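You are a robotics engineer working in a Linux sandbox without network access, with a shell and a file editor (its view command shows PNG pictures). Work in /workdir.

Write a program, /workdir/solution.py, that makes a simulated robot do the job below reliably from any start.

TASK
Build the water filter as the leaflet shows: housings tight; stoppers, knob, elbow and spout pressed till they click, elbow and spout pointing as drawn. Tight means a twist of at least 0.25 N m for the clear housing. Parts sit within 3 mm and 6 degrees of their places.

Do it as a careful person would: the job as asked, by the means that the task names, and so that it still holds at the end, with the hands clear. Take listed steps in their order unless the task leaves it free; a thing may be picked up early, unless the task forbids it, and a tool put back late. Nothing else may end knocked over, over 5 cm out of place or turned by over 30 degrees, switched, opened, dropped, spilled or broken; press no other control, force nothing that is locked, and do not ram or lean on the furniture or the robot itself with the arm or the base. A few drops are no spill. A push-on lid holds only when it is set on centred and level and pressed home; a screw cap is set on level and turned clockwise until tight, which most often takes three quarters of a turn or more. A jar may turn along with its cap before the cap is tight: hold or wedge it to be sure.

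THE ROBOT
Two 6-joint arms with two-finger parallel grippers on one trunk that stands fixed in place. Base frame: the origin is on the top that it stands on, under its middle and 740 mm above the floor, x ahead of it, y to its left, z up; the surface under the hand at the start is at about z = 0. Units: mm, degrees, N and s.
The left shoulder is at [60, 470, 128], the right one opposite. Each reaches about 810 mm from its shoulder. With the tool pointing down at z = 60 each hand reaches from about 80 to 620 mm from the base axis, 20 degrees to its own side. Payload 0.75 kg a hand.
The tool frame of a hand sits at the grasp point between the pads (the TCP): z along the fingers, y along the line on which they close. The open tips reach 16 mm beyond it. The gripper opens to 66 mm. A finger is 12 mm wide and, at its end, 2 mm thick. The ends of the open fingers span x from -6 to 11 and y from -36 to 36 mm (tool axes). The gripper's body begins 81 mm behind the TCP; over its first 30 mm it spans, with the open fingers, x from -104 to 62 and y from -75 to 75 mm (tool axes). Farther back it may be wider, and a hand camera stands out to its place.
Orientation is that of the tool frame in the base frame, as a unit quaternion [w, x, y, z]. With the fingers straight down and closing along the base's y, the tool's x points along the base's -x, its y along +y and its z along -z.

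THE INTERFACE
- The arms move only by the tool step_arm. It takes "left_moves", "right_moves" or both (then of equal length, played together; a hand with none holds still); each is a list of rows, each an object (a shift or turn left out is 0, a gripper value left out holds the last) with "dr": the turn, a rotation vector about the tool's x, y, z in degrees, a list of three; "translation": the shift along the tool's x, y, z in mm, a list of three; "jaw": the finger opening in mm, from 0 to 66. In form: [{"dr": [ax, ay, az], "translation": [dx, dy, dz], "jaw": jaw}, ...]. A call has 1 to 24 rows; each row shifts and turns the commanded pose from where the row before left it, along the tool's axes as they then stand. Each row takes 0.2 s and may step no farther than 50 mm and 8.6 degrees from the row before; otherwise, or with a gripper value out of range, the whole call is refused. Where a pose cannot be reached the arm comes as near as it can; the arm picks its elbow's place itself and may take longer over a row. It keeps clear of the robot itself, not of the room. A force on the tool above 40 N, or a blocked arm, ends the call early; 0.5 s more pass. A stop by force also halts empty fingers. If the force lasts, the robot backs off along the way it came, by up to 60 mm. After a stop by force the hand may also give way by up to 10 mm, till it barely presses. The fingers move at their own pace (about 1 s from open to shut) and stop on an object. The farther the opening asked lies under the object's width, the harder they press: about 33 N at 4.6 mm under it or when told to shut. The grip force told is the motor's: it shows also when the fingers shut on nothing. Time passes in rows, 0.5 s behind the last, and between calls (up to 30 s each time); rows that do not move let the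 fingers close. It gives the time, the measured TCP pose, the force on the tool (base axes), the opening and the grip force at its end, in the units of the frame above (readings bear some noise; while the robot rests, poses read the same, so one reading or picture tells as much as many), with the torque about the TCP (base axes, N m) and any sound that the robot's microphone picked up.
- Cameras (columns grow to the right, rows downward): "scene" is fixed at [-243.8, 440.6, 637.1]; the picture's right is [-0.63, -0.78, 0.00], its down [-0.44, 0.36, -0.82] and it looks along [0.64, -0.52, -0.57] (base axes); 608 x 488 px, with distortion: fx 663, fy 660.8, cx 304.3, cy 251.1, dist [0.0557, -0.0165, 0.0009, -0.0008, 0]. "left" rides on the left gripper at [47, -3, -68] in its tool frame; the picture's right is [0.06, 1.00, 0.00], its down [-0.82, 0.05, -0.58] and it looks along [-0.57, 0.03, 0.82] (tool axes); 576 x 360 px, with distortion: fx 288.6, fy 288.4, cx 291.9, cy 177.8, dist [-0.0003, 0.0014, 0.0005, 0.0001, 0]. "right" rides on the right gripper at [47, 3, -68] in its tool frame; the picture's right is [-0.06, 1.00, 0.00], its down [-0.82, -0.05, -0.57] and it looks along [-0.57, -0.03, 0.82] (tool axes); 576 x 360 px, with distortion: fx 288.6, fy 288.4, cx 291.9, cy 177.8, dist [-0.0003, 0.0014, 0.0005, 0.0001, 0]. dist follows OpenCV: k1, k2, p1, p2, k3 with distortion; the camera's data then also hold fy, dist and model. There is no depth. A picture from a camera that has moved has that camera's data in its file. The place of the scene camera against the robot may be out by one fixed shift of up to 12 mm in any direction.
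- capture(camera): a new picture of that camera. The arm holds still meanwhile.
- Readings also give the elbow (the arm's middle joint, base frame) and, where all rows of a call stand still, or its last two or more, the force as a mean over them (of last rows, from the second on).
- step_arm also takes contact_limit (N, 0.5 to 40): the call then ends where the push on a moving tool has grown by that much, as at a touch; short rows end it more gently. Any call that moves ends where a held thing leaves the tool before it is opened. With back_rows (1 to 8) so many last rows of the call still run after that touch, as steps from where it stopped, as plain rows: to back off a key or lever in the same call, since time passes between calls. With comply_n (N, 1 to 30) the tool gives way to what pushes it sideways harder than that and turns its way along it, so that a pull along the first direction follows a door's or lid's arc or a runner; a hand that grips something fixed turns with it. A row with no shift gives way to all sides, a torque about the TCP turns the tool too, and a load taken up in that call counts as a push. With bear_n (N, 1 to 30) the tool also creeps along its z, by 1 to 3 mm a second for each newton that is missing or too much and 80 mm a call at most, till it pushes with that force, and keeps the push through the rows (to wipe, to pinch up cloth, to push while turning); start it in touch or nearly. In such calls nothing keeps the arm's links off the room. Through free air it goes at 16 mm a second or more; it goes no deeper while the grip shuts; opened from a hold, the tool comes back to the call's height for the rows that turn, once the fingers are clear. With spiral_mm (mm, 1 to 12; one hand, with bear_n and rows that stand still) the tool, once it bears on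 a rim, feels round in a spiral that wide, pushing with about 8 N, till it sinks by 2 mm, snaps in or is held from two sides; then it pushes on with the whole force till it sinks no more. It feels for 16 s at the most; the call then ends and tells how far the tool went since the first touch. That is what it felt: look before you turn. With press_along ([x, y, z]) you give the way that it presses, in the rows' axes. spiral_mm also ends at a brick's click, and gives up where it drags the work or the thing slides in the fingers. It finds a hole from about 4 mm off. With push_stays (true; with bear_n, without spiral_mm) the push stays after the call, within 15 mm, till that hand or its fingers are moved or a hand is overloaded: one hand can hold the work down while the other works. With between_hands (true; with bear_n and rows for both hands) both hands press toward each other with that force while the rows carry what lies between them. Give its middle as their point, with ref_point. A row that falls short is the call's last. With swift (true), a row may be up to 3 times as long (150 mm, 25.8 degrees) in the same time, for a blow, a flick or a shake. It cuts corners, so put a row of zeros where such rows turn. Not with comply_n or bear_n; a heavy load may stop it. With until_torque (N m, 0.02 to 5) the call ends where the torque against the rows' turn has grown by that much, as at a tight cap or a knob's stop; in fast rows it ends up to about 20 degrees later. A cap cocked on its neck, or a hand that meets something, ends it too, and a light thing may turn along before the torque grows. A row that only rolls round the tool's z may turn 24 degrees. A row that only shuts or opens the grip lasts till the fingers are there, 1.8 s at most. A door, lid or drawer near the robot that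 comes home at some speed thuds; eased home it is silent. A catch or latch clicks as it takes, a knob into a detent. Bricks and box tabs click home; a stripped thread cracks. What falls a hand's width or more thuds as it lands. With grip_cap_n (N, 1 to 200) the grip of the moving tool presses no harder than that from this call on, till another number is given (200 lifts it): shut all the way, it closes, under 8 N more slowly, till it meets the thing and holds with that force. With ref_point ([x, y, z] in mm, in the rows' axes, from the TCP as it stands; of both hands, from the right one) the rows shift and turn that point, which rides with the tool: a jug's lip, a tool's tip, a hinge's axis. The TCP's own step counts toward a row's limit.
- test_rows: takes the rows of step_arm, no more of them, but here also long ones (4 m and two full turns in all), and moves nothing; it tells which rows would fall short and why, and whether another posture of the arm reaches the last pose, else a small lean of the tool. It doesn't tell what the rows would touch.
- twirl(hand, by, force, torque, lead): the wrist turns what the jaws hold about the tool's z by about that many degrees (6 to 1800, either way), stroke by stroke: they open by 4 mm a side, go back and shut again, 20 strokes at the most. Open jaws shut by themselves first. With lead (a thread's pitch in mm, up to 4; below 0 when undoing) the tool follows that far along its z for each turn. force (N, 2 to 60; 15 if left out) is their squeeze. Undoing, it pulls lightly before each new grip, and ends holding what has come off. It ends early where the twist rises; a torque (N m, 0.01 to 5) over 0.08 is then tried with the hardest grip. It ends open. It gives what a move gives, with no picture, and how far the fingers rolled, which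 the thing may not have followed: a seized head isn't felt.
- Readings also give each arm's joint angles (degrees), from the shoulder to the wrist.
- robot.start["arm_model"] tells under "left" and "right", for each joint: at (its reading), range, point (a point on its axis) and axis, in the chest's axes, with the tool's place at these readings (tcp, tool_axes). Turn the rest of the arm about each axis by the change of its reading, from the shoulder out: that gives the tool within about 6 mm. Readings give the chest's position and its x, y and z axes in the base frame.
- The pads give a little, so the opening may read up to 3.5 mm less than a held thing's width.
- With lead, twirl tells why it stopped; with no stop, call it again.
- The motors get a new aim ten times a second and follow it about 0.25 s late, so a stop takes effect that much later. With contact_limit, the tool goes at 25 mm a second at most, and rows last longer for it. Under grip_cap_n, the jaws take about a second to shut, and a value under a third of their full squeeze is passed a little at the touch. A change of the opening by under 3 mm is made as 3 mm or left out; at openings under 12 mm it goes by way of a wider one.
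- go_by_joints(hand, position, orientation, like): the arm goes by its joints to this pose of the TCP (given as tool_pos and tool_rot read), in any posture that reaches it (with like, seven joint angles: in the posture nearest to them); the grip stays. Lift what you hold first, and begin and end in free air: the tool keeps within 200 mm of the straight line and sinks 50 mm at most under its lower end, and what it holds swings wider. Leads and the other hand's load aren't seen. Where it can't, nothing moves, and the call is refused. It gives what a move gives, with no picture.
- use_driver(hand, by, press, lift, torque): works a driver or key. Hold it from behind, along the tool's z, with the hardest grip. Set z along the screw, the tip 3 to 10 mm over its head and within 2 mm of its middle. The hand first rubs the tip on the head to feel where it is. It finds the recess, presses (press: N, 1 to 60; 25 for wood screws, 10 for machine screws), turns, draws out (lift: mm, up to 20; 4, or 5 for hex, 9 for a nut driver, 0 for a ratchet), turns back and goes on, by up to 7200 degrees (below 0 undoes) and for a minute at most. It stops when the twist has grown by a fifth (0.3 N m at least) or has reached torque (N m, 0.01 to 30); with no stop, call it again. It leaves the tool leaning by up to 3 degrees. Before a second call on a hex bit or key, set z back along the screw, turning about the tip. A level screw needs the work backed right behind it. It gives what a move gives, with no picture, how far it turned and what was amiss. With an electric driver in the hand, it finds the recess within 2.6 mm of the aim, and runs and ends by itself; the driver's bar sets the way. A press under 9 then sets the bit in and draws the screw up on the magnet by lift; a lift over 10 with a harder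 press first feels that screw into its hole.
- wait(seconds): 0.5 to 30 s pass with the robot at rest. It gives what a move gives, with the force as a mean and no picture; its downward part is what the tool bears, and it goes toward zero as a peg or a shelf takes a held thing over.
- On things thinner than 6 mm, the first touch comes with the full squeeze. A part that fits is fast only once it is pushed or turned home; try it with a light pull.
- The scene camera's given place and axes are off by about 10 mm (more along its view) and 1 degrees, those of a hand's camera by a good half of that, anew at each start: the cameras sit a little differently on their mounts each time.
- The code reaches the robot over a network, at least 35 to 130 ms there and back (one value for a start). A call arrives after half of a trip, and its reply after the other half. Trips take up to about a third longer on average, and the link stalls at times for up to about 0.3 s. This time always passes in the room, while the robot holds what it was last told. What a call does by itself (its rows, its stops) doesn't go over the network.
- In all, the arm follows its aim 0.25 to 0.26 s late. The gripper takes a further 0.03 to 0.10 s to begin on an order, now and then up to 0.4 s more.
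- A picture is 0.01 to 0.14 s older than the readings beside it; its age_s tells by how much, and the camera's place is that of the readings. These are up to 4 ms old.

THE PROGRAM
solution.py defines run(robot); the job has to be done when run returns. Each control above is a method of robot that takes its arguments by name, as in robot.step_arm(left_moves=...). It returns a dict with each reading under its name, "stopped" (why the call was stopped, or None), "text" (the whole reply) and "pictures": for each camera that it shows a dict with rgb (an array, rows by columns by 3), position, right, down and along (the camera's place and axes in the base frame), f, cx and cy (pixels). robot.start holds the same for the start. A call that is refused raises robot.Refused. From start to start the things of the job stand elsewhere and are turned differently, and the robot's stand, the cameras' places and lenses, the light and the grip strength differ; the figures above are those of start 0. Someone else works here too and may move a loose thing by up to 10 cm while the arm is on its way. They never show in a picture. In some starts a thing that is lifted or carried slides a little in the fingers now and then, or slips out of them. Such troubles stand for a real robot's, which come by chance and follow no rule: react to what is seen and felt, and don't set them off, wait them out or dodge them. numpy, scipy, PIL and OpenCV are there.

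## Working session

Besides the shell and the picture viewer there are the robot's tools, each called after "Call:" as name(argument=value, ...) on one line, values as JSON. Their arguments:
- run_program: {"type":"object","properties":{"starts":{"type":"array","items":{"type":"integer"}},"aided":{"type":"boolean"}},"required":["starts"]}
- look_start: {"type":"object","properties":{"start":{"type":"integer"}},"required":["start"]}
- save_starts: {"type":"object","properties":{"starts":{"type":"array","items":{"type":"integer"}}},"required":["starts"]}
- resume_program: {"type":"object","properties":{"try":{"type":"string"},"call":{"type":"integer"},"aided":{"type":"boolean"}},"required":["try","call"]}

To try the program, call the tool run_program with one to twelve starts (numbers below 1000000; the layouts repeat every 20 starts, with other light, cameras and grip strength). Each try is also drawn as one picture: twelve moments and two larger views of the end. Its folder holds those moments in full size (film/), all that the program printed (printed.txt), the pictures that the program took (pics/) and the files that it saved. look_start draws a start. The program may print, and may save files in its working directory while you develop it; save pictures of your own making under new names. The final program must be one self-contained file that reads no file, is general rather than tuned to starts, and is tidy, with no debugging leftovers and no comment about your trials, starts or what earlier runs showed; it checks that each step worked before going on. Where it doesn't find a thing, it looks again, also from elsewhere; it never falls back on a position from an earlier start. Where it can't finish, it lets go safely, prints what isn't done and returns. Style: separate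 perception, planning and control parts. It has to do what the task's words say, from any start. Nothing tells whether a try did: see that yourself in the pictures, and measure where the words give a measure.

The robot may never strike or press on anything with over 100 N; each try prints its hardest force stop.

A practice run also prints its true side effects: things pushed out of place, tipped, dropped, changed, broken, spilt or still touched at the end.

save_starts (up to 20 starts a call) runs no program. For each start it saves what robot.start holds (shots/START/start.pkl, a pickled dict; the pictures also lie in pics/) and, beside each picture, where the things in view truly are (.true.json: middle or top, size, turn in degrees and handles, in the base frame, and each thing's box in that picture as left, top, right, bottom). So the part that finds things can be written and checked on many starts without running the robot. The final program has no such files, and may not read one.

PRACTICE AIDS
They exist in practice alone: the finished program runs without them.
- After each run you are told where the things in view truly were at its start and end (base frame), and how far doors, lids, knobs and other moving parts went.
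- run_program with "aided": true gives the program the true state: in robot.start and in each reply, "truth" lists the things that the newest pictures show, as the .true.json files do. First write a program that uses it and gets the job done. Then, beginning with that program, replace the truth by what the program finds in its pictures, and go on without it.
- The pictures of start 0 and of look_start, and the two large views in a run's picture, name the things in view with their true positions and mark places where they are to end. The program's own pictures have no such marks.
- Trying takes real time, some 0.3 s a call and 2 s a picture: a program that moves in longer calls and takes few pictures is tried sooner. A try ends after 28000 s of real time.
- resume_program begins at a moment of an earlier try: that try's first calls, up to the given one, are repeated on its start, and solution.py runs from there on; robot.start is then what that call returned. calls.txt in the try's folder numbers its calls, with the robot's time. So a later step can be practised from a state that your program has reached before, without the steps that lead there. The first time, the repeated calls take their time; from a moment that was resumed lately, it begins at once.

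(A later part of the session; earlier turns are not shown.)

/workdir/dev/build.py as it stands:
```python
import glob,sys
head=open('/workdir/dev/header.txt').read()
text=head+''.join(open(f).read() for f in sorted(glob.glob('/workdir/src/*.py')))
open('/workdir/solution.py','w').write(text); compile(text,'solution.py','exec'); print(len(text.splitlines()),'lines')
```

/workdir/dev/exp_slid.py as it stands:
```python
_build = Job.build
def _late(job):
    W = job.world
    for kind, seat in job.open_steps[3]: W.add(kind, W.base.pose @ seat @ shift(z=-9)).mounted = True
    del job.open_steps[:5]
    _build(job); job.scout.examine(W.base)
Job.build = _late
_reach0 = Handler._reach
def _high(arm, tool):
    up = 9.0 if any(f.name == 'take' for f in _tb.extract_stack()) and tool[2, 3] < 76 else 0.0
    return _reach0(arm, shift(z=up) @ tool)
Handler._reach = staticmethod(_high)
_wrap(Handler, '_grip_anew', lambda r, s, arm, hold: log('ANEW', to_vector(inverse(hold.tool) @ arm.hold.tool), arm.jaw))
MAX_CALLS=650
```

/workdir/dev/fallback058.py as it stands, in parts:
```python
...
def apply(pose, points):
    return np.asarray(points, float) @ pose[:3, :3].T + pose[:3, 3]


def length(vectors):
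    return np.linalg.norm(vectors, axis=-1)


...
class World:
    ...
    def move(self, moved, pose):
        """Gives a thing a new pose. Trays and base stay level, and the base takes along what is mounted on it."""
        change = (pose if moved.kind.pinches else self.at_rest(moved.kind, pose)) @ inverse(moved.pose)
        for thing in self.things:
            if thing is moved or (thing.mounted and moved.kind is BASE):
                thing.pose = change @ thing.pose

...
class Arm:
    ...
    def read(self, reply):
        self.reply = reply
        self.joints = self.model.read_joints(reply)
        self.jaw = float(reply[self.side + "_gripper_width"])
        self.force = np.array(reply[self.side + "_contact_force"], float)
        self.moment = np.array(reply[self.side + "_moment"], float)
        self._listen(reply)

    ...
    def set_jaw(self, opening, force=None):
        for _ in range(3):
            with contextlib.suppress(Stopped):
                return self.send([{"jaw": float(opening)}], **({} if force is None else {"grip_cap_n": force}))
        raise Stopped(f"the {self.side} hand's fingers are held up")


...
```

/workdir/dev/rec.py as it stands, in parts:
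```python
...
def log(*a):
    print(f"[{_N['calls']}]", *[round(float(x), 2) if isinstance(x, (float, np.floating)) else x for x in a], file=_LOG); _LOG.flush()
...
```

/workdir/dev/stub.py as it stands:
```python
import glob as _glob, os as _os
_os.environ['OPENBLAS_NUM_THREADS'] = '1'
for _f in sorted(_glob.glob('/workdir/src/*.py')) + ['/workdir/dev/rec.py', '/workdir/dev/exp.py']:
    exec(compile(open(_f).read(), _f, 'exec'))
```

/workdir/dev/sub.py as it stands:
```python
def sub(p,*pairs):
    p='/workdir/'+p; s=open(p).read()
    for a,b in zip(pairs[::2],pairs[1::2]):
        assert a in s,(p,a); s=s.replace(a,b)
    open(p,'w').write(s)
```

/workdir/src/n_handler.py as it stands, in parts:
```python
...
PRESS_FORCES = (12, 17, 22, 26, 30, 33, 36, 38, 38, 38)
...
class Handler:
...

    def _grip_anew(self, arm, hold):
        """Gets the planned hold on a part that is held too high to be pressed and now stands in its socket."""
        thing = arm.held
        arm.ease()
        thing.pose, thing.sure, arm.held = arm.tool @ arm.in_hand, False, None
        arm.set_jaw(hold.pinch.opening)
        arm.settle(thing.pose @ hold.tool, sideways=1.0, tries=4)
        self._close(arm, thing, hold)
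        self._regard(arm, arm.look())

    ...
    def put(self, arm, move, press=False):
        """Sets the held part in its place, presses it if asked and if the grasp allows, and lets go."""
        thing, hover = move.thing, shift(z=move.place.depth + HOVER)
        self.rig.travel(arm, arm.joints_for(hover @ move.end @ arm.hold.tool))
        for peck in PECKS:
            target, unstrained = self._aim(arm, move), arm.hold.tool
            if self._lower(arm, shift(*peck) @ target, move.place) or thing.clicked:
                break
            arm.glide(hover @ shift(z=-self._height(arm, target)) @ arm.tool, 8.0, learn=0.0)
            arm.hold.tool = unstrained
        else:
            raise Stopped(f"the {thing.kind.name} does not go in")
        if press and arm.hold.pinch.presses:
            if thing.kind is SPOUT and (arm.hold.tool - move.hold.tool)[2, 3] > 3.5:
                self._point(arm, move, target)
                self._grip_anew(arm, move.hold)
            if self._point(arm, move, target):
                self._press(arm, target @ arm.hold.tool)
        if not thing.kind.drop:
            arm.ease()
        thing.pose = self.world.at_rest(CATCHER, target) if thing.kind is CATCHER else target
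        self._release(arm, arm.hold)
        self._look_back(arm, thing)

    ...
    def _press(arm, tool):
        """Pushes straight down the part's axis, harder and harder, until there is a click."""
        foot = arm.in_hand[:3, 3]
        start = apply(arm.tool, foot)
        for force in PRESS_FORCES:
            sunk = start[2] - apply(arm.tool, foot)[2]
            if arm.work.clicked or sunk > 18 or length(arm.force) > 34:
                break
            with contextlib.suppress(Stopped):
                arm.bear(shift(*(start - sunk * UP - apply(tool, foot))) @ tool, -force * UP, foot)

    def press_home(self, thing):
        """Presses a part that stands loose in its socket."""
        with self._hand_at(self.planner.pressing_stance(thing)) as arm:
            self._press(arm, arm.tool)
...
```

```bash
cd /workdir && awk -F'[][]' '$2>=403 && $2<=480' runs/059_start302/log.txt | cut -c1-200; awk -F'[][]' '$2>=795' runs/059_start305/log.txt | cut -c1-170
```

```text
[403]   windup 1098 True [-4, 11, 9, 15, 27, 44]
[403]   stroke right 330.0 lean 0 free [10  8 10  5  6 10  6  5  5  5  6  2  4  4]
[405] SCREWED 1098.48
[405] MOVE housing [ 497.4 -315.4   72.1] y-180 t0 right w50.5 lean-10 cost6.8 -> [379. -70.  46.] d0.0,104.0 688s
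[410]   track v54 q1.34 n259 [ 0.8  0.2 -1. ] [ 0.   0.1 -0. ]
[416]   grip jaw 49.8 32.9 off [ 0.2  0.4 -1.4] TRUE [ 497. -317.   72.] y-90.0 t0
[418] << stopped in row 14 (right hand): the held thing left the tool; the commanded pose is now the measured one
[418] FAILURE Lost('the housing is not where it was') ['_bring', 'put', 'travel', 'follow', 'drive', 'send']
[418] SEARCH housing [ 493.  -231.8   72.6] y171 t18 TRUE [ 383. -232.   26.] y-99.0 t90
[425]   find v57 r200.0 housing ['1.03  [ 384.6 -230.6   25.8] y-7 t90', '0.51  [468.5 -59.3 106.7] y-177 t7']
[431]   find v60 r30 housing ['0.93  [ 385.1 -231.2   25.8] y-6 t90']
[431] EXAMINE True housing [ 385.1 -231.2   25.8] y-6 t90 TRUE [ 383. -232.   26.] y-99.0 t90
[437]   find v63 r30 base ['0.94  [ 380.1 -104.3   33.6] y-178 t0']
[437] EXAMINE True base [ 380.1 -104.3   33.5] y-178 t0 TRUE [ 378. -105.   33.] y2.0 t0
[437] MOVE housing [ 498.  -399.4   72. ] y180 t0 right w50.5 lean-10 cost6.8 -> [378.7 -69.3  46. ] d0.0,104.0 751s
[442]   track v64 q1.37 n257 [ 1.   0.8 -1. ] [ 0.  -0.1  0. ]
[446]   grip jaw 50.2 32.6 off [0.6 0.1 1.4] TRUE [ 496. -400.   72.] y-90.0 t0
[452]   inhand v65 q1.01 n426 [-0.   0.1  0.6] [0.1 0.  0. ]
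[452]   socket 0.77 n31 [-0.   0.1 -0.1] [0. 0. 0.]
[470]   bear 7.0 [378.7 -69.8  48.1] f [-1.9 -4.6  5.6]
[470]   lower ok [-0.  -0.6  2.2] f [-1.9 -4.6  5.6]
[474]   track v66 q1.30 n259 [ 0.5 -1.4 -1.3] [-0.3 -0.4 -0. ]
[474]   put housing [378.7 -70.3 112.5] y32 t0 sure TRUE [377. -71. 114.] y171.0 t0
[477]   socket 0.82 n257 [ 0.1 -0.2 -0. ] [ 0. -0.  0.]
[798]   grip jaw 8.3 32.2 off [ 1.3  0.3 -1. ] 
[802]   inhand v88 q1.27 n304 [ 1.5 -1.8 -5.2] [-2.5 -2.1 -1. ]
[802]   socket 0.64 n80 [-1.6  0.1 -0.3] [-0.1  0.  -0. ]
[813]   bear 7.0 [ 423.7 -116.    32.6] f [7.6 6.7 7.4]
[814]   bear 7.0 [ 424.1 -115.7   32.5] f [4.6 4.6 9.6]
[814]   lower ok [ 0.2  0.3 -1.5] f [4.6 4.6 9.6]
[827]   socket 0.60 n347 [ 1.3  0.3 -0. ] [-0.  -0.1 -0.1]
[828]   rollfit v91 q1.07 n434 [ 0.9 -0.6  3.1] [0.  0.3 3.6]
[828]   ROLL 3.97  TRUE [304. -78.  33.] y2.0 t0
[841]   socket 0.57 n373 [ 0.2 -0.  -0.1] [-0.  -0.1 -0. ]
[842]   rollfit v94 q0.99 n450 [ 0.3 -1.   3.4] [-0.3  0.2 -0. ]
[842]   ROLL 0.45  TRUE [304. -78.  33.] y2.0 t0
[851] FAILURE Failure('the fingers have missed the spout or caught something with it') ['_bring', 'put', '_grip_anew', '_close']
[860]   find v97 r30 base ['0.87  [305.4 -77.3  33.5] y-177 t0']
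[860] EXAMINE True base [305.4 -77.3  33.5] y-177 t0 TRUE [304. -78.  33.] y2.0 t0
[868]   find v100 r30 spout ['1.06  [ 379.6 -116.2  107.6] y1 t3']
[868] EXAMINE True spout [ 379.6 -116.2  107.6] y1 t3 
[875]   find v103 r30 right tray ['1.03  [ 400.1 -398.4    6.8] y-180 t0']
[875] EXAMINE True right tray [ 400.1 -398.4    6.5] y-180 t0 
[881]   find v106 r30 spout ['1.01  [ 379.3 -116.4  107.5] y1 t4']
[881]   socket 0.65 n486 [-0.3  0.   0.2] [0.  0.1 0.1]
[881] EXAMINE True spout [ 378.9 -116.5  107.5] y1 t4 
[881] STANCE steer spout [ 378.9 -116.5  107.5] y1 t4 askew 2.07 right w9 lean30 cost0.1
[885]   track v107 q0.87 n82 [ 0.1 -0.4 -0. ] [ 0.   0.  -0.5]
[889]   grip jaw 8.3 32.1 off [ 0.7 -0.4  1. ] 
[893]   track v108 q0.98 n110 [-0.9  3.8  2.8] [ 2.1 -0.9  5.1]
[893]   put spout [ 383.6 -118.6  110.3] y3 t0 UNSURE 
[902]   find v111 r30 spout ['1.06  [ 379.5 -117.5  107.3] y2 t4']
[902]   socket 0.67 n484 [0.1 0.3 0.3] [0.  0.1 0.1]
[902] EXAMINE True spout [ 379.6 -117.3  107.3] y2 t4 
[902] STANCE press spout [ 379.6 -117.3  107.3] y2 t4 askew 0.68 right w14 lean20 cost0.3
[907]   track v112 q0.99 n332 [-0.  -0.7  0.2] [-0.3 -0.1 -0.7]
[914]   grip jaw 13.6 0.0 off [-1.2  0.1 -0.8] 
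[915]   bear 12.0 [ 428.5 -117.3   34.9] f [ 4.4  3.6 13.6]
[916]   bear 17.0 [ 428.6 -117.4   34.7] f [ 2.   1.5 16.6]
[917]   bear 22.0 [ 428.6 -117.6   34.6] f [10.1  8.5 24.9]
[918]   bear 26.0 [ 428.6 -117.6   34.5] f [ 8.8  8.2 27.8]
[919]   bear 30.0 [ 428.5 -117.8   34.5] f [ 2.5  3.8 28.6]
[920]   bear 33.0 [ 428.5 -117.9   34.6] f [ 5.4  6.1 34. ]
[921] << heard: snap
[924]   track v113 q1.11 n358 [-1.3  0.3 -2.7] [-0.2  3.8  0. ]
[924]   put spout [ 379.4 -117.   107.4] y1 t4 UNSURE 
[924] POKE True
[932]   find v116 r30 spout ['1.02  [ 382.9 -117.6  108.4] y2 t0']
[932]   socket 0.67 n494 [-0.3 -0.1  0.1] [-0.   0.1 -0. ]
[932] EXAMINE True spout [ 382.6 -117.6  108.4] y2 t0 
[933] END 1500s cpu 167s views 117
```

```bash
cd /workdir && cat > /tmp/e5.py <<'EOF'
exec(open('/workdir/dev/sub.py').read())
sub('src/n_handler.py', '''    def _grip_anew(self, arm, hold):
''', '''    def _grip_anew(self, arm, hold, seat):
''', '''        thing.pose, thing.sure, arm.held = arm.tool @ arm.in_hand, False, None
        arm.set_jaw(hold''', '''        thing.pose, thing.sure, arm.held = arm.tool @ arm.in_hand, False, None
        thing.pose[2, 3] = max(thing.pose[2, 3], seat[2, 3] + 1)
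        arm.set_jaw(hold''', '''self._grip_anew(arm, move.hold)''', '''self._grip_anew(arm, move.hold, target)''')
sub('dev/rec.py', '''lambda r, s, arm, hold: log('ANEW\'''', '''lambda r, s, arm, hold, seat: log('ANEW\'''')
EOF
python3 /tmp/e5.py; grep -n ANEW dev/rec.py dev/exp_slid.py | cut -c1-150
```

```text
dev/rec.py:55:_wrap(Handler, '_grip_anew', lambda r, s, arm, hold, seat: log('ANEW', to_vector(inverse(hold.tool) @ arm.hold.tool), arm.jaw))
dev/exp_slid.py:13:_wrap(Handler, '_grip_anew', lambda r, s, arm, hold: log('ANEW', to_vector(inverse(hold.tool) @ arm.hold.tool), arm.jaw))
```

Call:
run_program(starts=[312,313,315,316,317,318,319,321], aided=true)

```text
start 312: the program ran to its end; ended at 1322 s after 813 calls; force stops 0; side effects: none; picture: runs/060_start312/film.png
truly, at the start (base frame, mm): filter base middle [294.0, -50.0, 33.0], turned 171.0 degrees; seal ring middle [260.0, 313.0, 14.0], turned -89.0 degrees; sediment cartridge middle [441.0, 149.0, 49.0], turned -89.0 degrees; seal ring middle [262.0, 229.0, 14.0], turned -89.0 degrees; carbon cartridge middle [437.0, 317.0, 49.0], turned -89.0 degrees; seal ring middle [264.0, 145.0, 14.0], turned -89.0 degrees; ceramic cartridge middle [439.0, 233.0, 49.0], turned -89.0 degrees; drip catcher middle [294.0, -450.0, 14.0], turned 178.0 degrees; green stopper middle [357.0, 315.0, 13.0], turned -89.0 degrees; clear housing middle [446.0, -316.0, 72.0], turned -90.0 degrees; green stopper middle [321.0, 131.0, 13.0], turned -132.0 degrees; clear housing middle [446.0, -400.0, 72.0], turned -90.0 degrees; green stopper middle [388.0, 112.0, 13.0], turned -64.0 degrees; clear housing middle [446.0, -484.0, 72.0], turned -90.0 degrees; inlet elbow middle [366.0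, -329.0, 12.0], turned 77.0 degrees; spout middle [360.0, -444.0, 80.0], turned -90.0 degrees
truly, at the end (base frame, mm): filter base middle [295.0, -51.0, 33.0], turned 171.0 degrees; seal ring middle [196.0, -70.0, 35.0], turned 67.0 degrees; sediment cartridge middle [383.0, -100.0, 94.0], turned 172.0 degrees; seal ring middle [289.0, -83.0, 35.0], turned 64.0 degrees; carbon cartridge middle [289.0, -84.0, 94.0], turned -144.0 degrees; seal ring middle [382.0, -100.0, 35.0], turned -113.0 degrees; ceramic cartridge middle [195.0, -69.0, 94.0], turned -143.0 degrees; drip catcher middle [273.0, -2.0, 42.0], turned 171.0 degrees; green stopper middle [289.0, -84.0, 140.0], turned 51.0 degrees; clear housing middle [383.0, -100.0, 105.0], turned 77.0 degrees; green stopper middle [383.0, -100.0, 140.0], turned -95.0 degrees; clear housing middle [289.0, -84.0, 105.0], turned 47.0 degrees; green stopper middle [195.0, -69.0, 140.0], turned -175.0 degrees; clear housing middle [196.0, -69.0, 105.0], turned 122.0 degrees; inlet elbow middle [427.0, -28.0, 52.0], turned 170.0 degrees; valve knob middle [353.0, -16.0, 46.0], turned -153.0 degrees

start 313: the program ran to its end; ended at 1516 s after 899 calls; force stops 6, the hardest at 45 N; side effects: none; picture: runs/060_start313/film.png
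truly, at the start (base frame, mm): filter base middle [355.0, -145.0, 33.0], turned 173.0 degrees; seal ring middle [299.0, 319.0, 14.0], turned -87.0 degrees; sediment cartridge middle [485.0, 161.0, 49.0], turned -87.0 degrees; seal ring middle [303.0, 235.0, 14.0], turned -87.0 degrees; carbon cartridge middle [475.0, 329.0, 49.0], turned -87.0 degrees; seal ring middle [308.0, 152.0, 14.0], turned -87.0 degrees; ceramic cartridge middle [480.0, 245.0, 49.0], turned -87.0 degrees; drip catcher middle [313.0, -440.0, 14.0], turned -90.0 degrees; green stopper middle [396.0, 325.0, 13.0], turned -87.0 degrees; clear housing middle [496.0, -316.0, 72.0], turned -90.0 degrees; clear housing middle [496.0, -400.0, 72.0], turned -90.0 degrees; green stopper middle [395.0, 125.0, 13.0], turned 91.0 degrees; clear housing middle [496.0, -484.0, 72.0], turned -90.0 degrees; inlet elbow middle [353.0, -369.0, 12.0], turned 39.0 degrees; valve knob middle [416.0, -315.0, 13.0], turned 120.0 degrees; spout middle [410.0, -444.0, 80.0], turned -90.0 degrees
truly, at the end (base frame, mm): filter base middle [354.0, -147.0, 33.0], turned 173.0 degrees; seal ring middle [256.0, -168.0, 35.0], turned 1.0 degrees; sediment cartridge middle [444.0, -193.0, 94.0], turned 163.0 degrees; seal ring middle [351.0, -181.0, 35.0], turned -170.0 degrees; carbon cartridge middle [350.0, -181.0, 94.0], turned -51.0 degrees; seal ring middle [443.0, -193.0, 35.0], turned -108.0 degrees; ceramic cartridge middle [255.0, -169.0, 94.0], turned 129.0 degrees; drip catcher middle [329.0, -99.0, 42.0], turned -7.0 degrees; green stopper middle [255.0, -169.0, 140.0], turned 54.0 degrees; clear housing middle [255.0, -169.0, 105.0], turned 34.0 degrees; green stopper middle [350.0, -181.0, 140.0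], turned -71.0 degrees; clear housing middle [350.0, -181.0, 105.0], turned -100.0 degrees; clear housing middle [444.0, -193.0, 105.0], turned 168.0 degrees; inlet elbow middle [485.0, -120.0, 52.0], turned 172.0 degrees; valve knob middle [411.0, -110.0, 46.0], turned -164.0 degrees; spout middle [284.0, -94.0, 110.0], turned 172.0 degrees

start 315: the program ran to its end; ended at 1372 s after 830 calls; force stops 0; side effects: none; picture: runs/060_start315/film.png
truly, at the start (base frame, mm): filter base middle [288.0, -87.0, 33.0], turned -176.0 degrees; seal ring middle [266.0, 324.0, 14.0], turned -90.0 degrees; sediment cartridge middle [443.0, 156.0, 49.0], turned -90.0 degrees; seal ring middle [266.0, 240.0, 14.0], turned -90.0 degrees; carbon cartridge middle [443.0, 324.0, 49.0], turned -90.0 degrees; seal ring middle [266.0, 156.0, 14.0], turned -90.0 degrees; ceramic cartridge middle [443.0, 240.0, 49.0], turned -90.0 degrees; drip catcher middle [257.0, -443.0, 14.0], turned -87.0 degrees; green stopper middle [363.0, 324.0, 13.0], turned -90.0 degrees; clear housing middle [433.0, -309.0, 72.0], turned -87.0 degrees; green stopper middle [361.0, 190.0, 13.0], turned -138.0 degrees; clear housing middle [438.0, -393.0, 72.0], turned -87.0 degrees; green stopper middle [349.0, 119.0, 13.0], turned -105.0 degrees; clear housing middle [442.0, -477.0, 72.0], turned -87.0 degrees; inlet elbow middle [301.0, -313.0, 12.0], turned 126.0 degrees; valve knob middle [372.0, -288.0, 13.0], turned 148.0 degrees
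truly, at the end (base frame, mm): filter base middle [289.0, -88.0, 33.0], turned -176.0 degrees; seal ring middle [197.0, -128.0, 35.0], turned 64.0 degrees; sediment cartridge middle [386.0, -115.0, 94.0], turned 169.0 degrees; carbon cartridge middle [291.0, -121.0, 94.0], turned -144.0 degrees; seal ring middle [386.0, -116.0, 35.0], turned 80.0 degrees; ceramic cartridge middle [196.0, -128.0, 94.0], turned -131.0 degrees; drip catcher middle [256.0, -46.0, 42.0], turned 4.0 degrees; clear housing middle [386.0, -116.0, 105.0], turned 77.0 degrees; green stopper middle [196.0, -128.0, 140.0], turned 0.0 degrees; clear housing middle [291.0, -122.0, 105.0], turned 123.0 degrees; clear housing middle [196.0, -128.0, 105.0], turned -42.0 degrees; inlet elbow middle [412.0, -36.0, 52.0], turned -177.0 degrees; valve knob middle [338.0, -41.0, 46.0], turned 166.0 degrees; spout middle [210.0, -49.0, 110.0], turned -176.0 degrees; parts tray middle [339.0, -397.0, 12.0], turned -87.0 degrees; red towel middle [448.0, 591.0, 23.0], its own corners [[488.0, 620.0, 6.0], [494.0, 708.0, 15.0], [461.0, 577.0, 56.0], [370.0, 473.0, 1.0]], 20% lying open

start 316: the program ran to its end; ended at 1301 s after 814 calls; force stops 0; side effects: none; picture: runs/060_start316/film.png
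truly, at the start (base frame, mm): filter base middle [322.0, -82.0, 33.0], turned 156.0 degrees; seal ring middle [299.0, 317.0, 14.0], turned -87.0 degrees; sediment cartridge middle [485.0, 158.0, 49.0], turned -87.0 degrees; seal ring middle [304.0, 233.0, 14.0], turned -87.0 degrees; carbon cartridge middle [476.0, 326.0, 49.0], turned -87.0 degrees; seal ring middle [308.0, 149.0, 14.0], turned -87.0 degrees; ceramic cartridge middle [480.0, 242.0, 49.0], turned -87.0 degrees; drip catcher middle [313.0, -440.0, 14.0], turned -90.0 degrees; green stopper middle [396.0, 322.0, 13.0], turned -87.0 degrees; clear housing middle [496.0, -316.0, 72.0], turned -90.0 degrees; green stopper middle [431.0, 259.0, 13.0], turned -67.0 degrees; clear housing middle [496.0, -400.0, 72.0], turned -90.0 degrees; green stopper middle [411.0, 197.0, 13.0], turned -71.0 degrees; clear housing middle [496.0, -484.0, 72.0], turned -90.0 degrees; inlet elbow middle [380.0, -318.0, 12.0], turned -179.0 degrees; valve knob middle [305.0, -304.0, 13.0], turned 83.0 degrees
truly, at the end (base frame, mm): filter base middle [322.0, -83.0, 33.0], turned 156.0 degrees; seal ring middle [220.0, -74.0, 35.0], turned 83.0 degrees; sediment cartridge middle [394.0, -153.0, 94.0], turned 170.0 degrees; seal ring middle [308.0, -114.0, 35.0], turned 52.0 degrees; carbon cartridge middle [307.0, -114.0, 94.0], turned -127.0 degrees; seal ring middle [393.0, -153.0, 35.0], turned -96.0 degrees; ceramic cartridge middle [221.0, -74.0, 94.0], turned -157.0 degrees; drip catcher middle [312.0, -30.0, 42.0], turned -24.0 degrees; clear housing middle [221.0, -75.0, 105.0], turned 46.0 degrees; green stopper middle [221.0, -74.0, 140.0], turned 119.0 degrees; clear housing middle [308.0, -114.0, 105.0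], turned 152.0 degrees; clear housing middle [394.0, -153.0, 105.0], turned -163.0 degrees; inlet elbow middle [455.0, -95.0, 52.0], turned 155.0 degrees; valve knob middle [387.0, -64.0, 46.0], turned 88.0 degrees; spout middle [270.0, -12.0, 110.0], turned 155.0 degrees; parts tray middle [397.0, -400.0, 12.0], turned -90.0 degrees

start 317: the program ran to its end; ended at 1342 s after 828 calls; force stops 0; side effects: none; picture: runs/060_start317/film.png
truly, at the start (base frame, mm): filter base middle [272.0, -12.0, 33.0], turned 0.0 degrees; seal ring middle [263.0, 371.0, 14.0], turned -92.0 degrees; sediment cartridge middle [433.0, 196.0, 49.0], turned -92.0 degrees; seal ring middle [259.0, 287.0, 14.0], turned -92.0 degrees; carbon cartridge middle [439.0, 364.0, 49.0], turned -92.0 degrees; seal ring middle [256.0, 203.0, 14.0], turned -92.0 degrees; ceramic cartridge middle [436.0, 280.0, 49.0], turned -92.0 degrees; drip catcher middle [292.0, -350.0, 14.0], turned 111.0 degrees; green stopper middle [359.0, 367.0, 13.0], turned -92.0 degrees; clear housing middle [446.0, -266.0, 72.0], turned -90.0 degrees; green stopper middle [383.0, 221.0, 13.0], turned -90.0 degrees; clear housing middle [446.0, -350.0, 72.0], turned -90.0 degrees; green stopper middle [326.0, 218.0, 13.0], turned -72.0 degrees; clear housing middle [446.0, -434.0, 72.0], turned -90.0 degrees; inlet elbow middle [386.0, -246.0, 12.0], turned -120.0 degrees; valve knob middle [264.0, -239.0, 13.0], turned 42.0 degrees
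truly, at the end (base frame, mm): filter base middle [272.0, -11.0, 33.0], turned 0.0 degrees; seal ring middle [366.0, 24.0, 35.0], turned 88.0 degrees; sediment cartridge middle [177.0, 23.0, 94.0], turned -123.0 degrees; seal ring middle [176.0, 24.0, 35.0], turned 43.0 degrees; carbon cartridge middle [272.0, 23.0, 94.0], turned 43.0 degrees; seal ring middle [271.0, 24.0, 35.0], turned 103.0 degrees; ceramic cartridge middle [366.0, 24.0, 94.0], turned -122.0 degrees; drip catcher middle [301.0, -55.0, 42.0], turned 0.0 degrees; green stopper middle [366.0, 24.0, 140.0], turned 88.0 degrees; clear housing middle [177.0, 23.0, 105.0], turned -65.0 degrees; green stopper middle [177.0, 23.0, 140.0], turned 60.0 degrees; clear housing middle [272.0, 23.0, 105.0], turned 87.0 degrees; green stopper middle [272.0, 23.0, 140.0], turned -27.0 degrees; clear housing middle [367.0, 23.0, 105.0], turned 101.0 degrees; inlet elbow middle [145.0, -55.0, 52.0], turned 1.0 degrees; valve knob middle [220.0, -55.0, 46.0], turned -123.0 degrees

start 318: the program ran to its end; ended at 1576 s after 957 calls; force stops 0; side effects: none; picture: runs/060_start318/film.png
truly, at the start (base frame, mm): filter base middle [368.0, -138.0, 33.0], turned -78.0 degrees; seal ring middle [254.0, 310.0, 14.0], turned -89.0 degrees; sediment cartridge middle [433.0, 145.0, 49.0], turned -89.0 degrees; carbon cartridge middle [431.0, 313.0, 49.0], turned -89.0 degrees; seal ring middle [256.0, 142.0, 14.0], turned -89.0 degrees; ceramic cartridge middle [432.0, 229.0, 49.0], turned -89.0 degrees; drip catcher middle [263.0, -490.0, 14.0], turned -90.0 degrees; green stopper middle [351.0, 312.0, 13.0], turned -89.0 degrees; clear housing middle [446.0, -366.0, 72.0],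 turned -90.0 degrees; green stopper middle [376.0, 217.0, 13.0], turned -94.0 degrees; clear housing middle [446.0, -450.0, 72.0], turned -90.0 degrees; green stopper middle [342.0, 83.0, 9.0], turned 79.0 degrees; clear housing middle [446.0, -534.0, 72.0], turned -90.0 degrees; inlet elbow middle [315.0, -507.0, 12.0], turned -64.0 degrees; valve knob middle [296.0, -379.0, 13.0], turned -81.0 degrees; spout middle [360.0, -494.0, 80.0], turned -90.0 degrees
truly, at the end (base frame, mm): filter base middle [367.0, -140.0, 33.0], turned -77.0 degrees; seal ring middle [422.0, -225.0, 35.0], turned 44.0 degrees; sediment cartridge middle [380.0, -39.0, 94.0], turned -151.0 degrees; carbon cartridge middle [400.0, -132.0, 94.0], turned -16.0 degrees; seal ring middle [401.0, -132.0, 34.0], turned -65.0 degrees; ceramic cartridge middle [421.0, -224.0, 94.0], turned -151.0 degrees; drip catcher middle [330.0, -178.0, 42.0], turned 103.0 degrees; green stopper middle [421.0, -224.0, 140.0], turned -91.0 degrees; clear housing middle [400.0, -132.0, 105.0], turned -130.0 degrees; clear housing middle [421.0, -225.0, 105.0], turned 38.0 degrees; clear housing middle [379.0, -39.0, 105.0], turned 173.0 degrees; inlet elbow middle [296.0, -26.0, 52.0], turned -77.0 degrees; valve knob middle [313.0, -98.0, 46.0], turned 141.0 degrees; spout middle [341.0, -223.0, 110.0], turned -77.0 degrees; parts tray middle [350.0, -451.0, 12.0], turned -89.0 degrees; red towel middle [448.0, 541.0, 23.0], its own corners [[488.0, 570.0, 6.0], [494.0, 658.0, 15.0], [461.0, 527.0, 56.0], [370.0, 423.0, 1.0]], 20% lying open

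start 319: the program ran to its end; ended at 1347 s after 806 calls; force stops 0; side effects: none; picture: runs/060_start319/film.png
truly, at the start (base frame, mm): filter base middle [297.0, -82.0, 33.0], turned -165.0 degrees; seal ring middle [266.0, 274.0, 14.0], turned -90.0 degrees; sediment cartridge middle [443.0, 106.0, 49.0], turned -90.0 degrees; seal ring middle [266.0, 190.0, 14.0], turned -90.0 degrees; carbon cartridge middle [443.0, 274.0, 49.0], turned -90.0 degrees; seal ring middle [266.0, 106.0, 14.0], turned -90.0 degrees; ceramic cartridge middle [443.0, 190.0, 49.0], turned -90.0 degrees; drip catcher middle [257.0, -451.0, 14.0], turned 71.0 degrees; green stopper middle [363.0, 274.0, 13.0], turned -90.0 degrees; clear housing middle [446.0, -366.0, 72.0], turned -90.0 degrees; green stopper middle [361.0, 82.0, 13.0], turned -60.0 degrees; clear housing middle [446.0, -450.0, 72.0], turned -90.0 degrees; green stopper middle [320.0, 203.0, 13.0], turned 163.0 degrees; clear housing middle [446.0, -534.0, 72.0], turned -90.0 degrees; inlet elbow middle [398.0, -341.0, 12.0], turned -93.0 degrees; valve knob middle [297.0, -339.0, 13.0], turned 123.0 degrees
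truly, at the end (base frame, mm): filter base middle [297.0, -85.0, 33.0], turned -166.0 degrees; seal ring middle [213.0, -142.0, 35.0], turned 60.0 degrees; sediment cartridge middle [396.0, -95.0, 94.0], turned -165.0 degrees; seal ring middle [305.0, -119.0, 35.0], turned 59.0 degrees; carbon cartridge middle [305.0, -119.0, 94.0], turned -120.0 degrees; seal ring middle [396.0, -95.0, 35.0], turned -46.0 degrees; ceramic cartridge middle [213.0, -141.0, 94.0], turned -135.0 degrees; drip catcher middle [256.0, -49.0, 42.0], turned -166.0 degrees; clear housing middle [305.0, -118.0, 105.0], turned -64.0 degrees; clear housing middle [213.0, -141.0, 105.0], turned -139.0 degrees; clear housing middle [397.0, -95.0, 105.0], turned -140.0 degrees; inlet elbow middle [408.0, -12.0, 52.0], turned -167.0 degrees; valve knob middle [336.0, -30.0, 46.0], turned 168.0 degrees; spout middle [212.0, -61.0, 110.0], turned -166.0 degrees; parts tray middle [346.0, -449.0, 12.0], turned -90.0 degrees; red towel middle [449.0, 540.0, 23.0], its own corners [[488.0, 570.0, 6.0], [494.0, 657.0, 15.0], [461.0, 527.0, 56.0], [371.0, 423.0, 1.0]], 20% lying open

start 321: the program ran to its end; ended at 1362 s after 839 calls; force stops 0; side effects: none; picture: runs/060_start321/film.png
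truly, at the start (base frame, mm): filter base middle [268.0, -112.0, 33.0], turned 153.0 degrees; seal ring middle [259.0, 275.0, 14.0], turned -90.0 degrees; sediment cartridge middle [435.0, 106.0, 49.0], turned -90.0 degrees; seal ring middle [258.0, 191.0, 14.0], turned -90.0 degrees; carbon cartridge middle [436.0, 274.0, 49.0], turned -90.0 degrees; seal ring middle [258.0, 107.0, 14.0], turned -90.0 degrees; ceramic cartridge middle [435.0, 190.0, 49.0], turned -90.0 degrees; drip catcher middle [258.0, -471.0, 14.0], turned -170.0 degrees; green stopper middle [356.0, 275.0, 13.0], turned -90.0 degrees; clear housing middle [443.0, -363.0, 72.0], turned -90.0 degrees; green stopper middle [375.0, 224.0, 13.0], turned 143.0 degrees; clear housing middle [443.0, -447.0, 72.0], turned -90.0 degrees; green stopper middle [341.0, 146.0, 13.0], turned 38.0 degrees; clear housing middle [442.0, -531.0, 72.0], turned -90.0 degrees; inlet elbow middle [379.0, -332.0, 14.0], turned -55.0 degrees; valve knob middle [294.0, -377.0, 13.0], turned -105.0 degrees
truly, at the end (base frame, mm): filter base middle [268.0, -113.0, 33.0], turned 153.0 degrees; seal ring middle [169.0, -102.0, 35.0], turned 64.0 degrees; sediment cartridge middle [338.0, -186.0, 94.0], turned -103.0 degrees; seal ring middle [252.0, -143.0, 35.0], turned 47.0 degrees; carbon cartridge middle [253.0, -143.0, 94.0], turned -132.0 degrees; ceramic cartridge middle [168.0, -100.0, 94.0], turned 168.0 degrees; drip catcher middle [262.0, -60.0, 42.0], turned 153.0 degrees; green stopper middle [168.0, -100.0, 140.0], turned 33.0 degrees; clear housing middle [338.0, -186.0, 105.0], turned 179.0 degrees; green stopper middle [253.0, -143.0, 140.0], turned -63.0 degrees; clear housing middle [168.0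, -101.0, 105.0], turned -46.0 degrees; clear housing middle [253.0, -143.0, 105.0], turned 59.0 degrees; inlet elbow middle [401.0, -131.0, 52.0], turned 153.0 degrees; valve knob middle [335.0, -97.0, 46.0], turned 4.0 degrees; spout middle [220.0, -40.0, 110.0], turned 153.0 degrees; parts tray middle [343.0, -447.0, 12.0], turned -90.0 degrees
```

```bash
cd /workdir; for r in runs/060_*; do echo "== $r $(cat $r/printed.txt | head -3) snaps $(grep -c 'heard.*snap' $r/log.txt)"; grep "FAILURE\|BLOCKED\|POKE\|SEARCH\|ANEW\|thud\|EXAMINE.*\(spout\)" $r/log.txt | cut -c1-150; done; grep -B8 -A6 "<<.*force" runs/060_start313/log.txt | cut -c1-220
```

```text
== runs/060_start312  snaps 6
[812] EXAMINE True spout [222.3   5.6 108.2] y171 t0 
== runs/060_start313  snaps 6
[147] FAILURE Failure('the white cartridge has moved') ['_bring', 'take', '_grip']
[348] POKE True
[853]   lower BLOCKED [ 1.5  1.7 19.5] f [ 0.2 -2.2  6.5]
[898] EXAMINE True spout [289.4 -94.3 108.7] y172 t0 TRUE [284. -94. 110.] y172.0 t0
== runs/060_start315  snaps 6
[105]   lower BLOCKED [ 0.5 -2.  43.9] f [  7.1 -18.2   0.7]
[829] EXAMINE True spout [208.7 -48.7 109.3] y-177 t0 
== runs/060_start316  snaps 6
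[813] EXAMINE True spout [272.5  -9.4 109. ] y155 t0 
== runs/060_start317  snaps 6
[827] EXAMINE True spout [344.9 -54.2 109.1] y-0 t1 
== runs/060_start318  snaps 6
[956] EXAMINE True spout [ 344.7 -222.1  109.1] y-77 t1 TRUE [ 341. -223.  110.] y-77.0 t0
== runs/060_start319  snaps 6
[805] EXAMINE True spout [213.7 -62.3 109.5] y-165 t0 
== runs/060_start321  snaps 6
[838] EXAMINE True spout [223.8 -40.6 109.2] y154 t0 
[303]   socket 0.90 n110 [ 0.  -0.2 -0.4] [0.  0.1 0.1]
[303]   socket 0.62 n225 [-0.8 -0.7  0.1] [-0.  0.  0.]
[313]   bear 7.0 [ 356.1 -179.8  133.4] f [ 1.8 -1.1 11.9]
[313]   lower ok [0.9 0.7 2.5] f [ 1.8 -1.1 11.9]
[314]   bear 12.0 [ 355.2 -178.5  133.3] f [-4.8 10.8 11.7]
[315]   bear 17.0 [ 355.5 -177.7  132.2] f [ 1.8 -2.4 18.6]
[316]   bear 22.0 [ 355.1 -176.9  131.8] f [-1.2  0.7 23.1]
[317]   bear 26.0 [ 355.  -176.6  131.8] f [  7.6 -14.3  29.3]
[318] << stopped in row 3 (left hand): the force on the tool passed its limit at 40 N (the readings are from after the stop); the commanded pose is now the measured one
[320] << stopped in row 1 (left hand): the force on the tool passed its limit at 43 N (the readings are from after the stop); the commanded pose is now the measured one
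[322] << stopped in row 3 (left hand): the force on the tool passed its limit at 45 N (the readings are from after the stop); the commanded pose is now the measured one
[323] << stopped in row 24 (left hand): the force on the tool passed its limit at 40 N (the readings are from after the stop); the commanded pose is now the measured one
[325] << stopped in row 2 (left hand): the force on the tool passed its limit at 40 N (the readings are from after the stop); the commanded pose is now the measured one
[327] << stopped in row 4 (left hand): the force on the tool passed its limit at 40 N (the readings are from after the stop); the commanded pose is now the measured one
[331]   track v50 q0.92 n88 [0.6 1.4 0.9] [-0.1  0.   0. ]
[331]   put stopper [ 355.8 -179.1  140.8] y-81 t0 sure TRUE [ 351. -179.  141.] y-70.0 t0
[331] STANCE press stopper [ 355.8 -179.1  140.8] y-81 t0 askew 0.0 right w0 lean0 cost0.2
[335]   track v51 q0.90 n71 [ 0.3 -0.5  0.4] [ 0.  0. -0.]
[341]   grip jaw 0.0 23.6 off [-0.1  0.  -0.4] TRUE [ 351. -179.  141.] y-70.0 t0
[342]   bear 12.0 [ 355.8 -180.9  128.8] f [ 3.4  2.5 13. ]
```

```bash
cd /workdir && grep -A3 "<<.*force on the tool" runs/04[1-9]*/log.txt runs/05*/log.txt | cut -c1-150 | head -70; awk -F'[][]' '$2>=341 && $2<=350' runs/060_start313/log.txt | cut -c1-150
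```

```text
runs/050_start199/log.txt:[821] << stopped in row 1 (right hand): the force on the tool passed its limit at 44 N (the readings are from after the stop
runs/050_start199/log.txt-[821] FAILURE Stopped('the right arm stopped: stopped in row 1 (right hand): the force on the tool passed its limit at 44 N 
runs/050_start199/log.txt-[831]   find v105 r30 right tray ['1.08  [ 352.8 -448.4    6.7] y-180 t0']
runs/050_start199/log.txt-[831] EXAMINE True right tray [ 352.8 -448.4    6.5] y-180 t0 
[341]   grip jaw 0.0 23.6 off [-0.1  0.  -0.4] TRUE [ 351. -179.  141.] y-70.0 t0
[342]   bear 12.0 [ 355.8 -180.9  128.8] f [ 3.4  2.5 13. ]
[343]   bear 17.0 [ 356.  -180.8  128.9] f [ 1.5  0.9 20.6]
[344] << heard: snap
[344]   bear 22.0 [ 356.  -181.   127.8] f [ 5.7  5.6 26.7]
[348]   track v52 q0.99 n63 [ 0.3 -0.4  0.1] [-0.1  0.   0. ]
[348]   put stopper [ 356.4 -180.   141.3] y-6 t0 sure TRUE [ 351. -179.  140.] y-70.0 t0
[348] POKE True
[348] MOVE stopper [399.7 324.8  12.9] y-180 t0 left w23.5 lean-40 cost11.4 -> [ 261.4 -169.3  131.3] d0.0,8.0 593s
```

```bash
cd /workdir && cat > /tmp/e6.py <<'EOF'
exec(open('/workdir/dev/sub.py').read())
sub('src/n_handler.py', '''        for force in PRESS_FORCES:
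            sunk = start[2] - apply(arm.tool, foot)[2]
            if arm.work.clicked or sunk > 18 or length(arm.force) > 34:
                break
            with contextlib.suppress(Stopped):
                arm.bear''', '''        with contextlib.suppress(Stopped):
            for force in PRESS_FORCES:
                sunk = start[2] - apply(arm.tool, foot)[2]
                if arm.work.clicked or sunk > 18 or length(arm.force) > 34:
                    break
                arm.bear''')
EOF
python3 /tmp/e6.py; python3 dev/build.py; cp solution.py dev/fallback060.py; cp dev/stub.py solution.py; cat dev/exp_drop.py dev/exp_late.py
```

```text
2682 lines
# practice only: lets parts fall on purpose, to exercise the search and the regrasps
_travel = Rig.travel; _DROPPED = set(); _RNG = np.random.default_rng()
def _dropping(self, arm, joints):
    t = arm.held
    if t and t not in _DROPPED and _sys._getframe(1).f_code.co_name == 'put' and _RNG.random() < P_DROP:
        _DROPPED.add(t)
        stop = Router(self.world, arm.model, arm.balls, t).route(arm.goal, joints)[0]
        way = length((stop - arm.goal) * (9, 7, 6, 3, 4, 1.8))
        arm.follow([arm.goal + (stop - arm.goal) * min(1, _RNG.uniform(0, 1) ** 2 * 350 / way)], 40.0)
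        arm.held = None; t.pose = arm.tool @ arm.in_hand; log('DROP', pstr(t))
        arm.set_jaw(min(66, arm.jaw + 14))
        t.pose[2, 3] -= apply(t.pose, t.kind.skin)[:, 2].min()
        raise Lost(t)
    return _travel(self, arm, joints)
Rig.travel = _dropping
_build = Job.build
def _late(job):
    for kind, seat in job.open_steps[3]: job.world.add(kind, job.world.base.pose @ seat @ shift(z=-9)).mounted = True
    del job.open_steps[:4]
    _build(job)
Job.build = _late
```

```bash
cd /workdir && ls && ls dev | head -100 && wc -l src/*.py && cat dev/exp.py | head && ls runs | tail -30
```

```text
dev
pics
runs
shots
solution.py
src
start0
view
__pycache__
build.py
dry.py
env.py
exp.py
exp010.py
exp014.py
exp017.py
exp_askew.py
exp_drop.py
exp_hous.py
exp_last.py
exp_late.py
exp_slid.py
exp_spout.py
fallback034.py
fallback046.py
fallback048.py
fallback055.py
fallback058.py
fallback060.py
fitbase.py
fitfinger.py
fitfinger2.py
fitkin.py
fitkin2.py
geo.py
geo11.pkl
header.txt
kin0.py
lay.py
lib0.py
mont.py
pics.py
plan0.py
plan1.py
plan2.py
rec.py
refind.py
replan.py
replay.py
rp.sh
sfm.py
short.py
show.py
spout_snaps.pkl
stub.py
sub.py
t1.py
t2.py
t3.py
t4.py
t5.py
trk0.py
tw.py
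x0.py
x1.py
x2.py
    99 src/a_geometry.py
   202 src/b_shapes.py
   159 src/c_parts.py
   100 src/d_kinematics.py
   300 src/e_vision.py
   103 src/f_calibration.py
   207 src/g_finder.py
   170 src/h_world.py
   371 src/i_planner.py
   161 src/k_arm.py
    69 src/l_rig.py
   189 src/m_scout.py
   359 src/n_handler.py
   186 src/o_job.py
  2675 total
057_start154
057_start260
057_start262
057_start268
057_start270
057_start274
058_start154
058_start268
058_start270
058_start280
058_start281
058_start288
058_start290
058_start294
059_start302
059_start303
059_start304
059_start305
059_start306
059_start307
059_start309
059_start311
060_start312
060_start313
060_start315
060_start316
060_start317
060_start318
060_start319
060_start321
```

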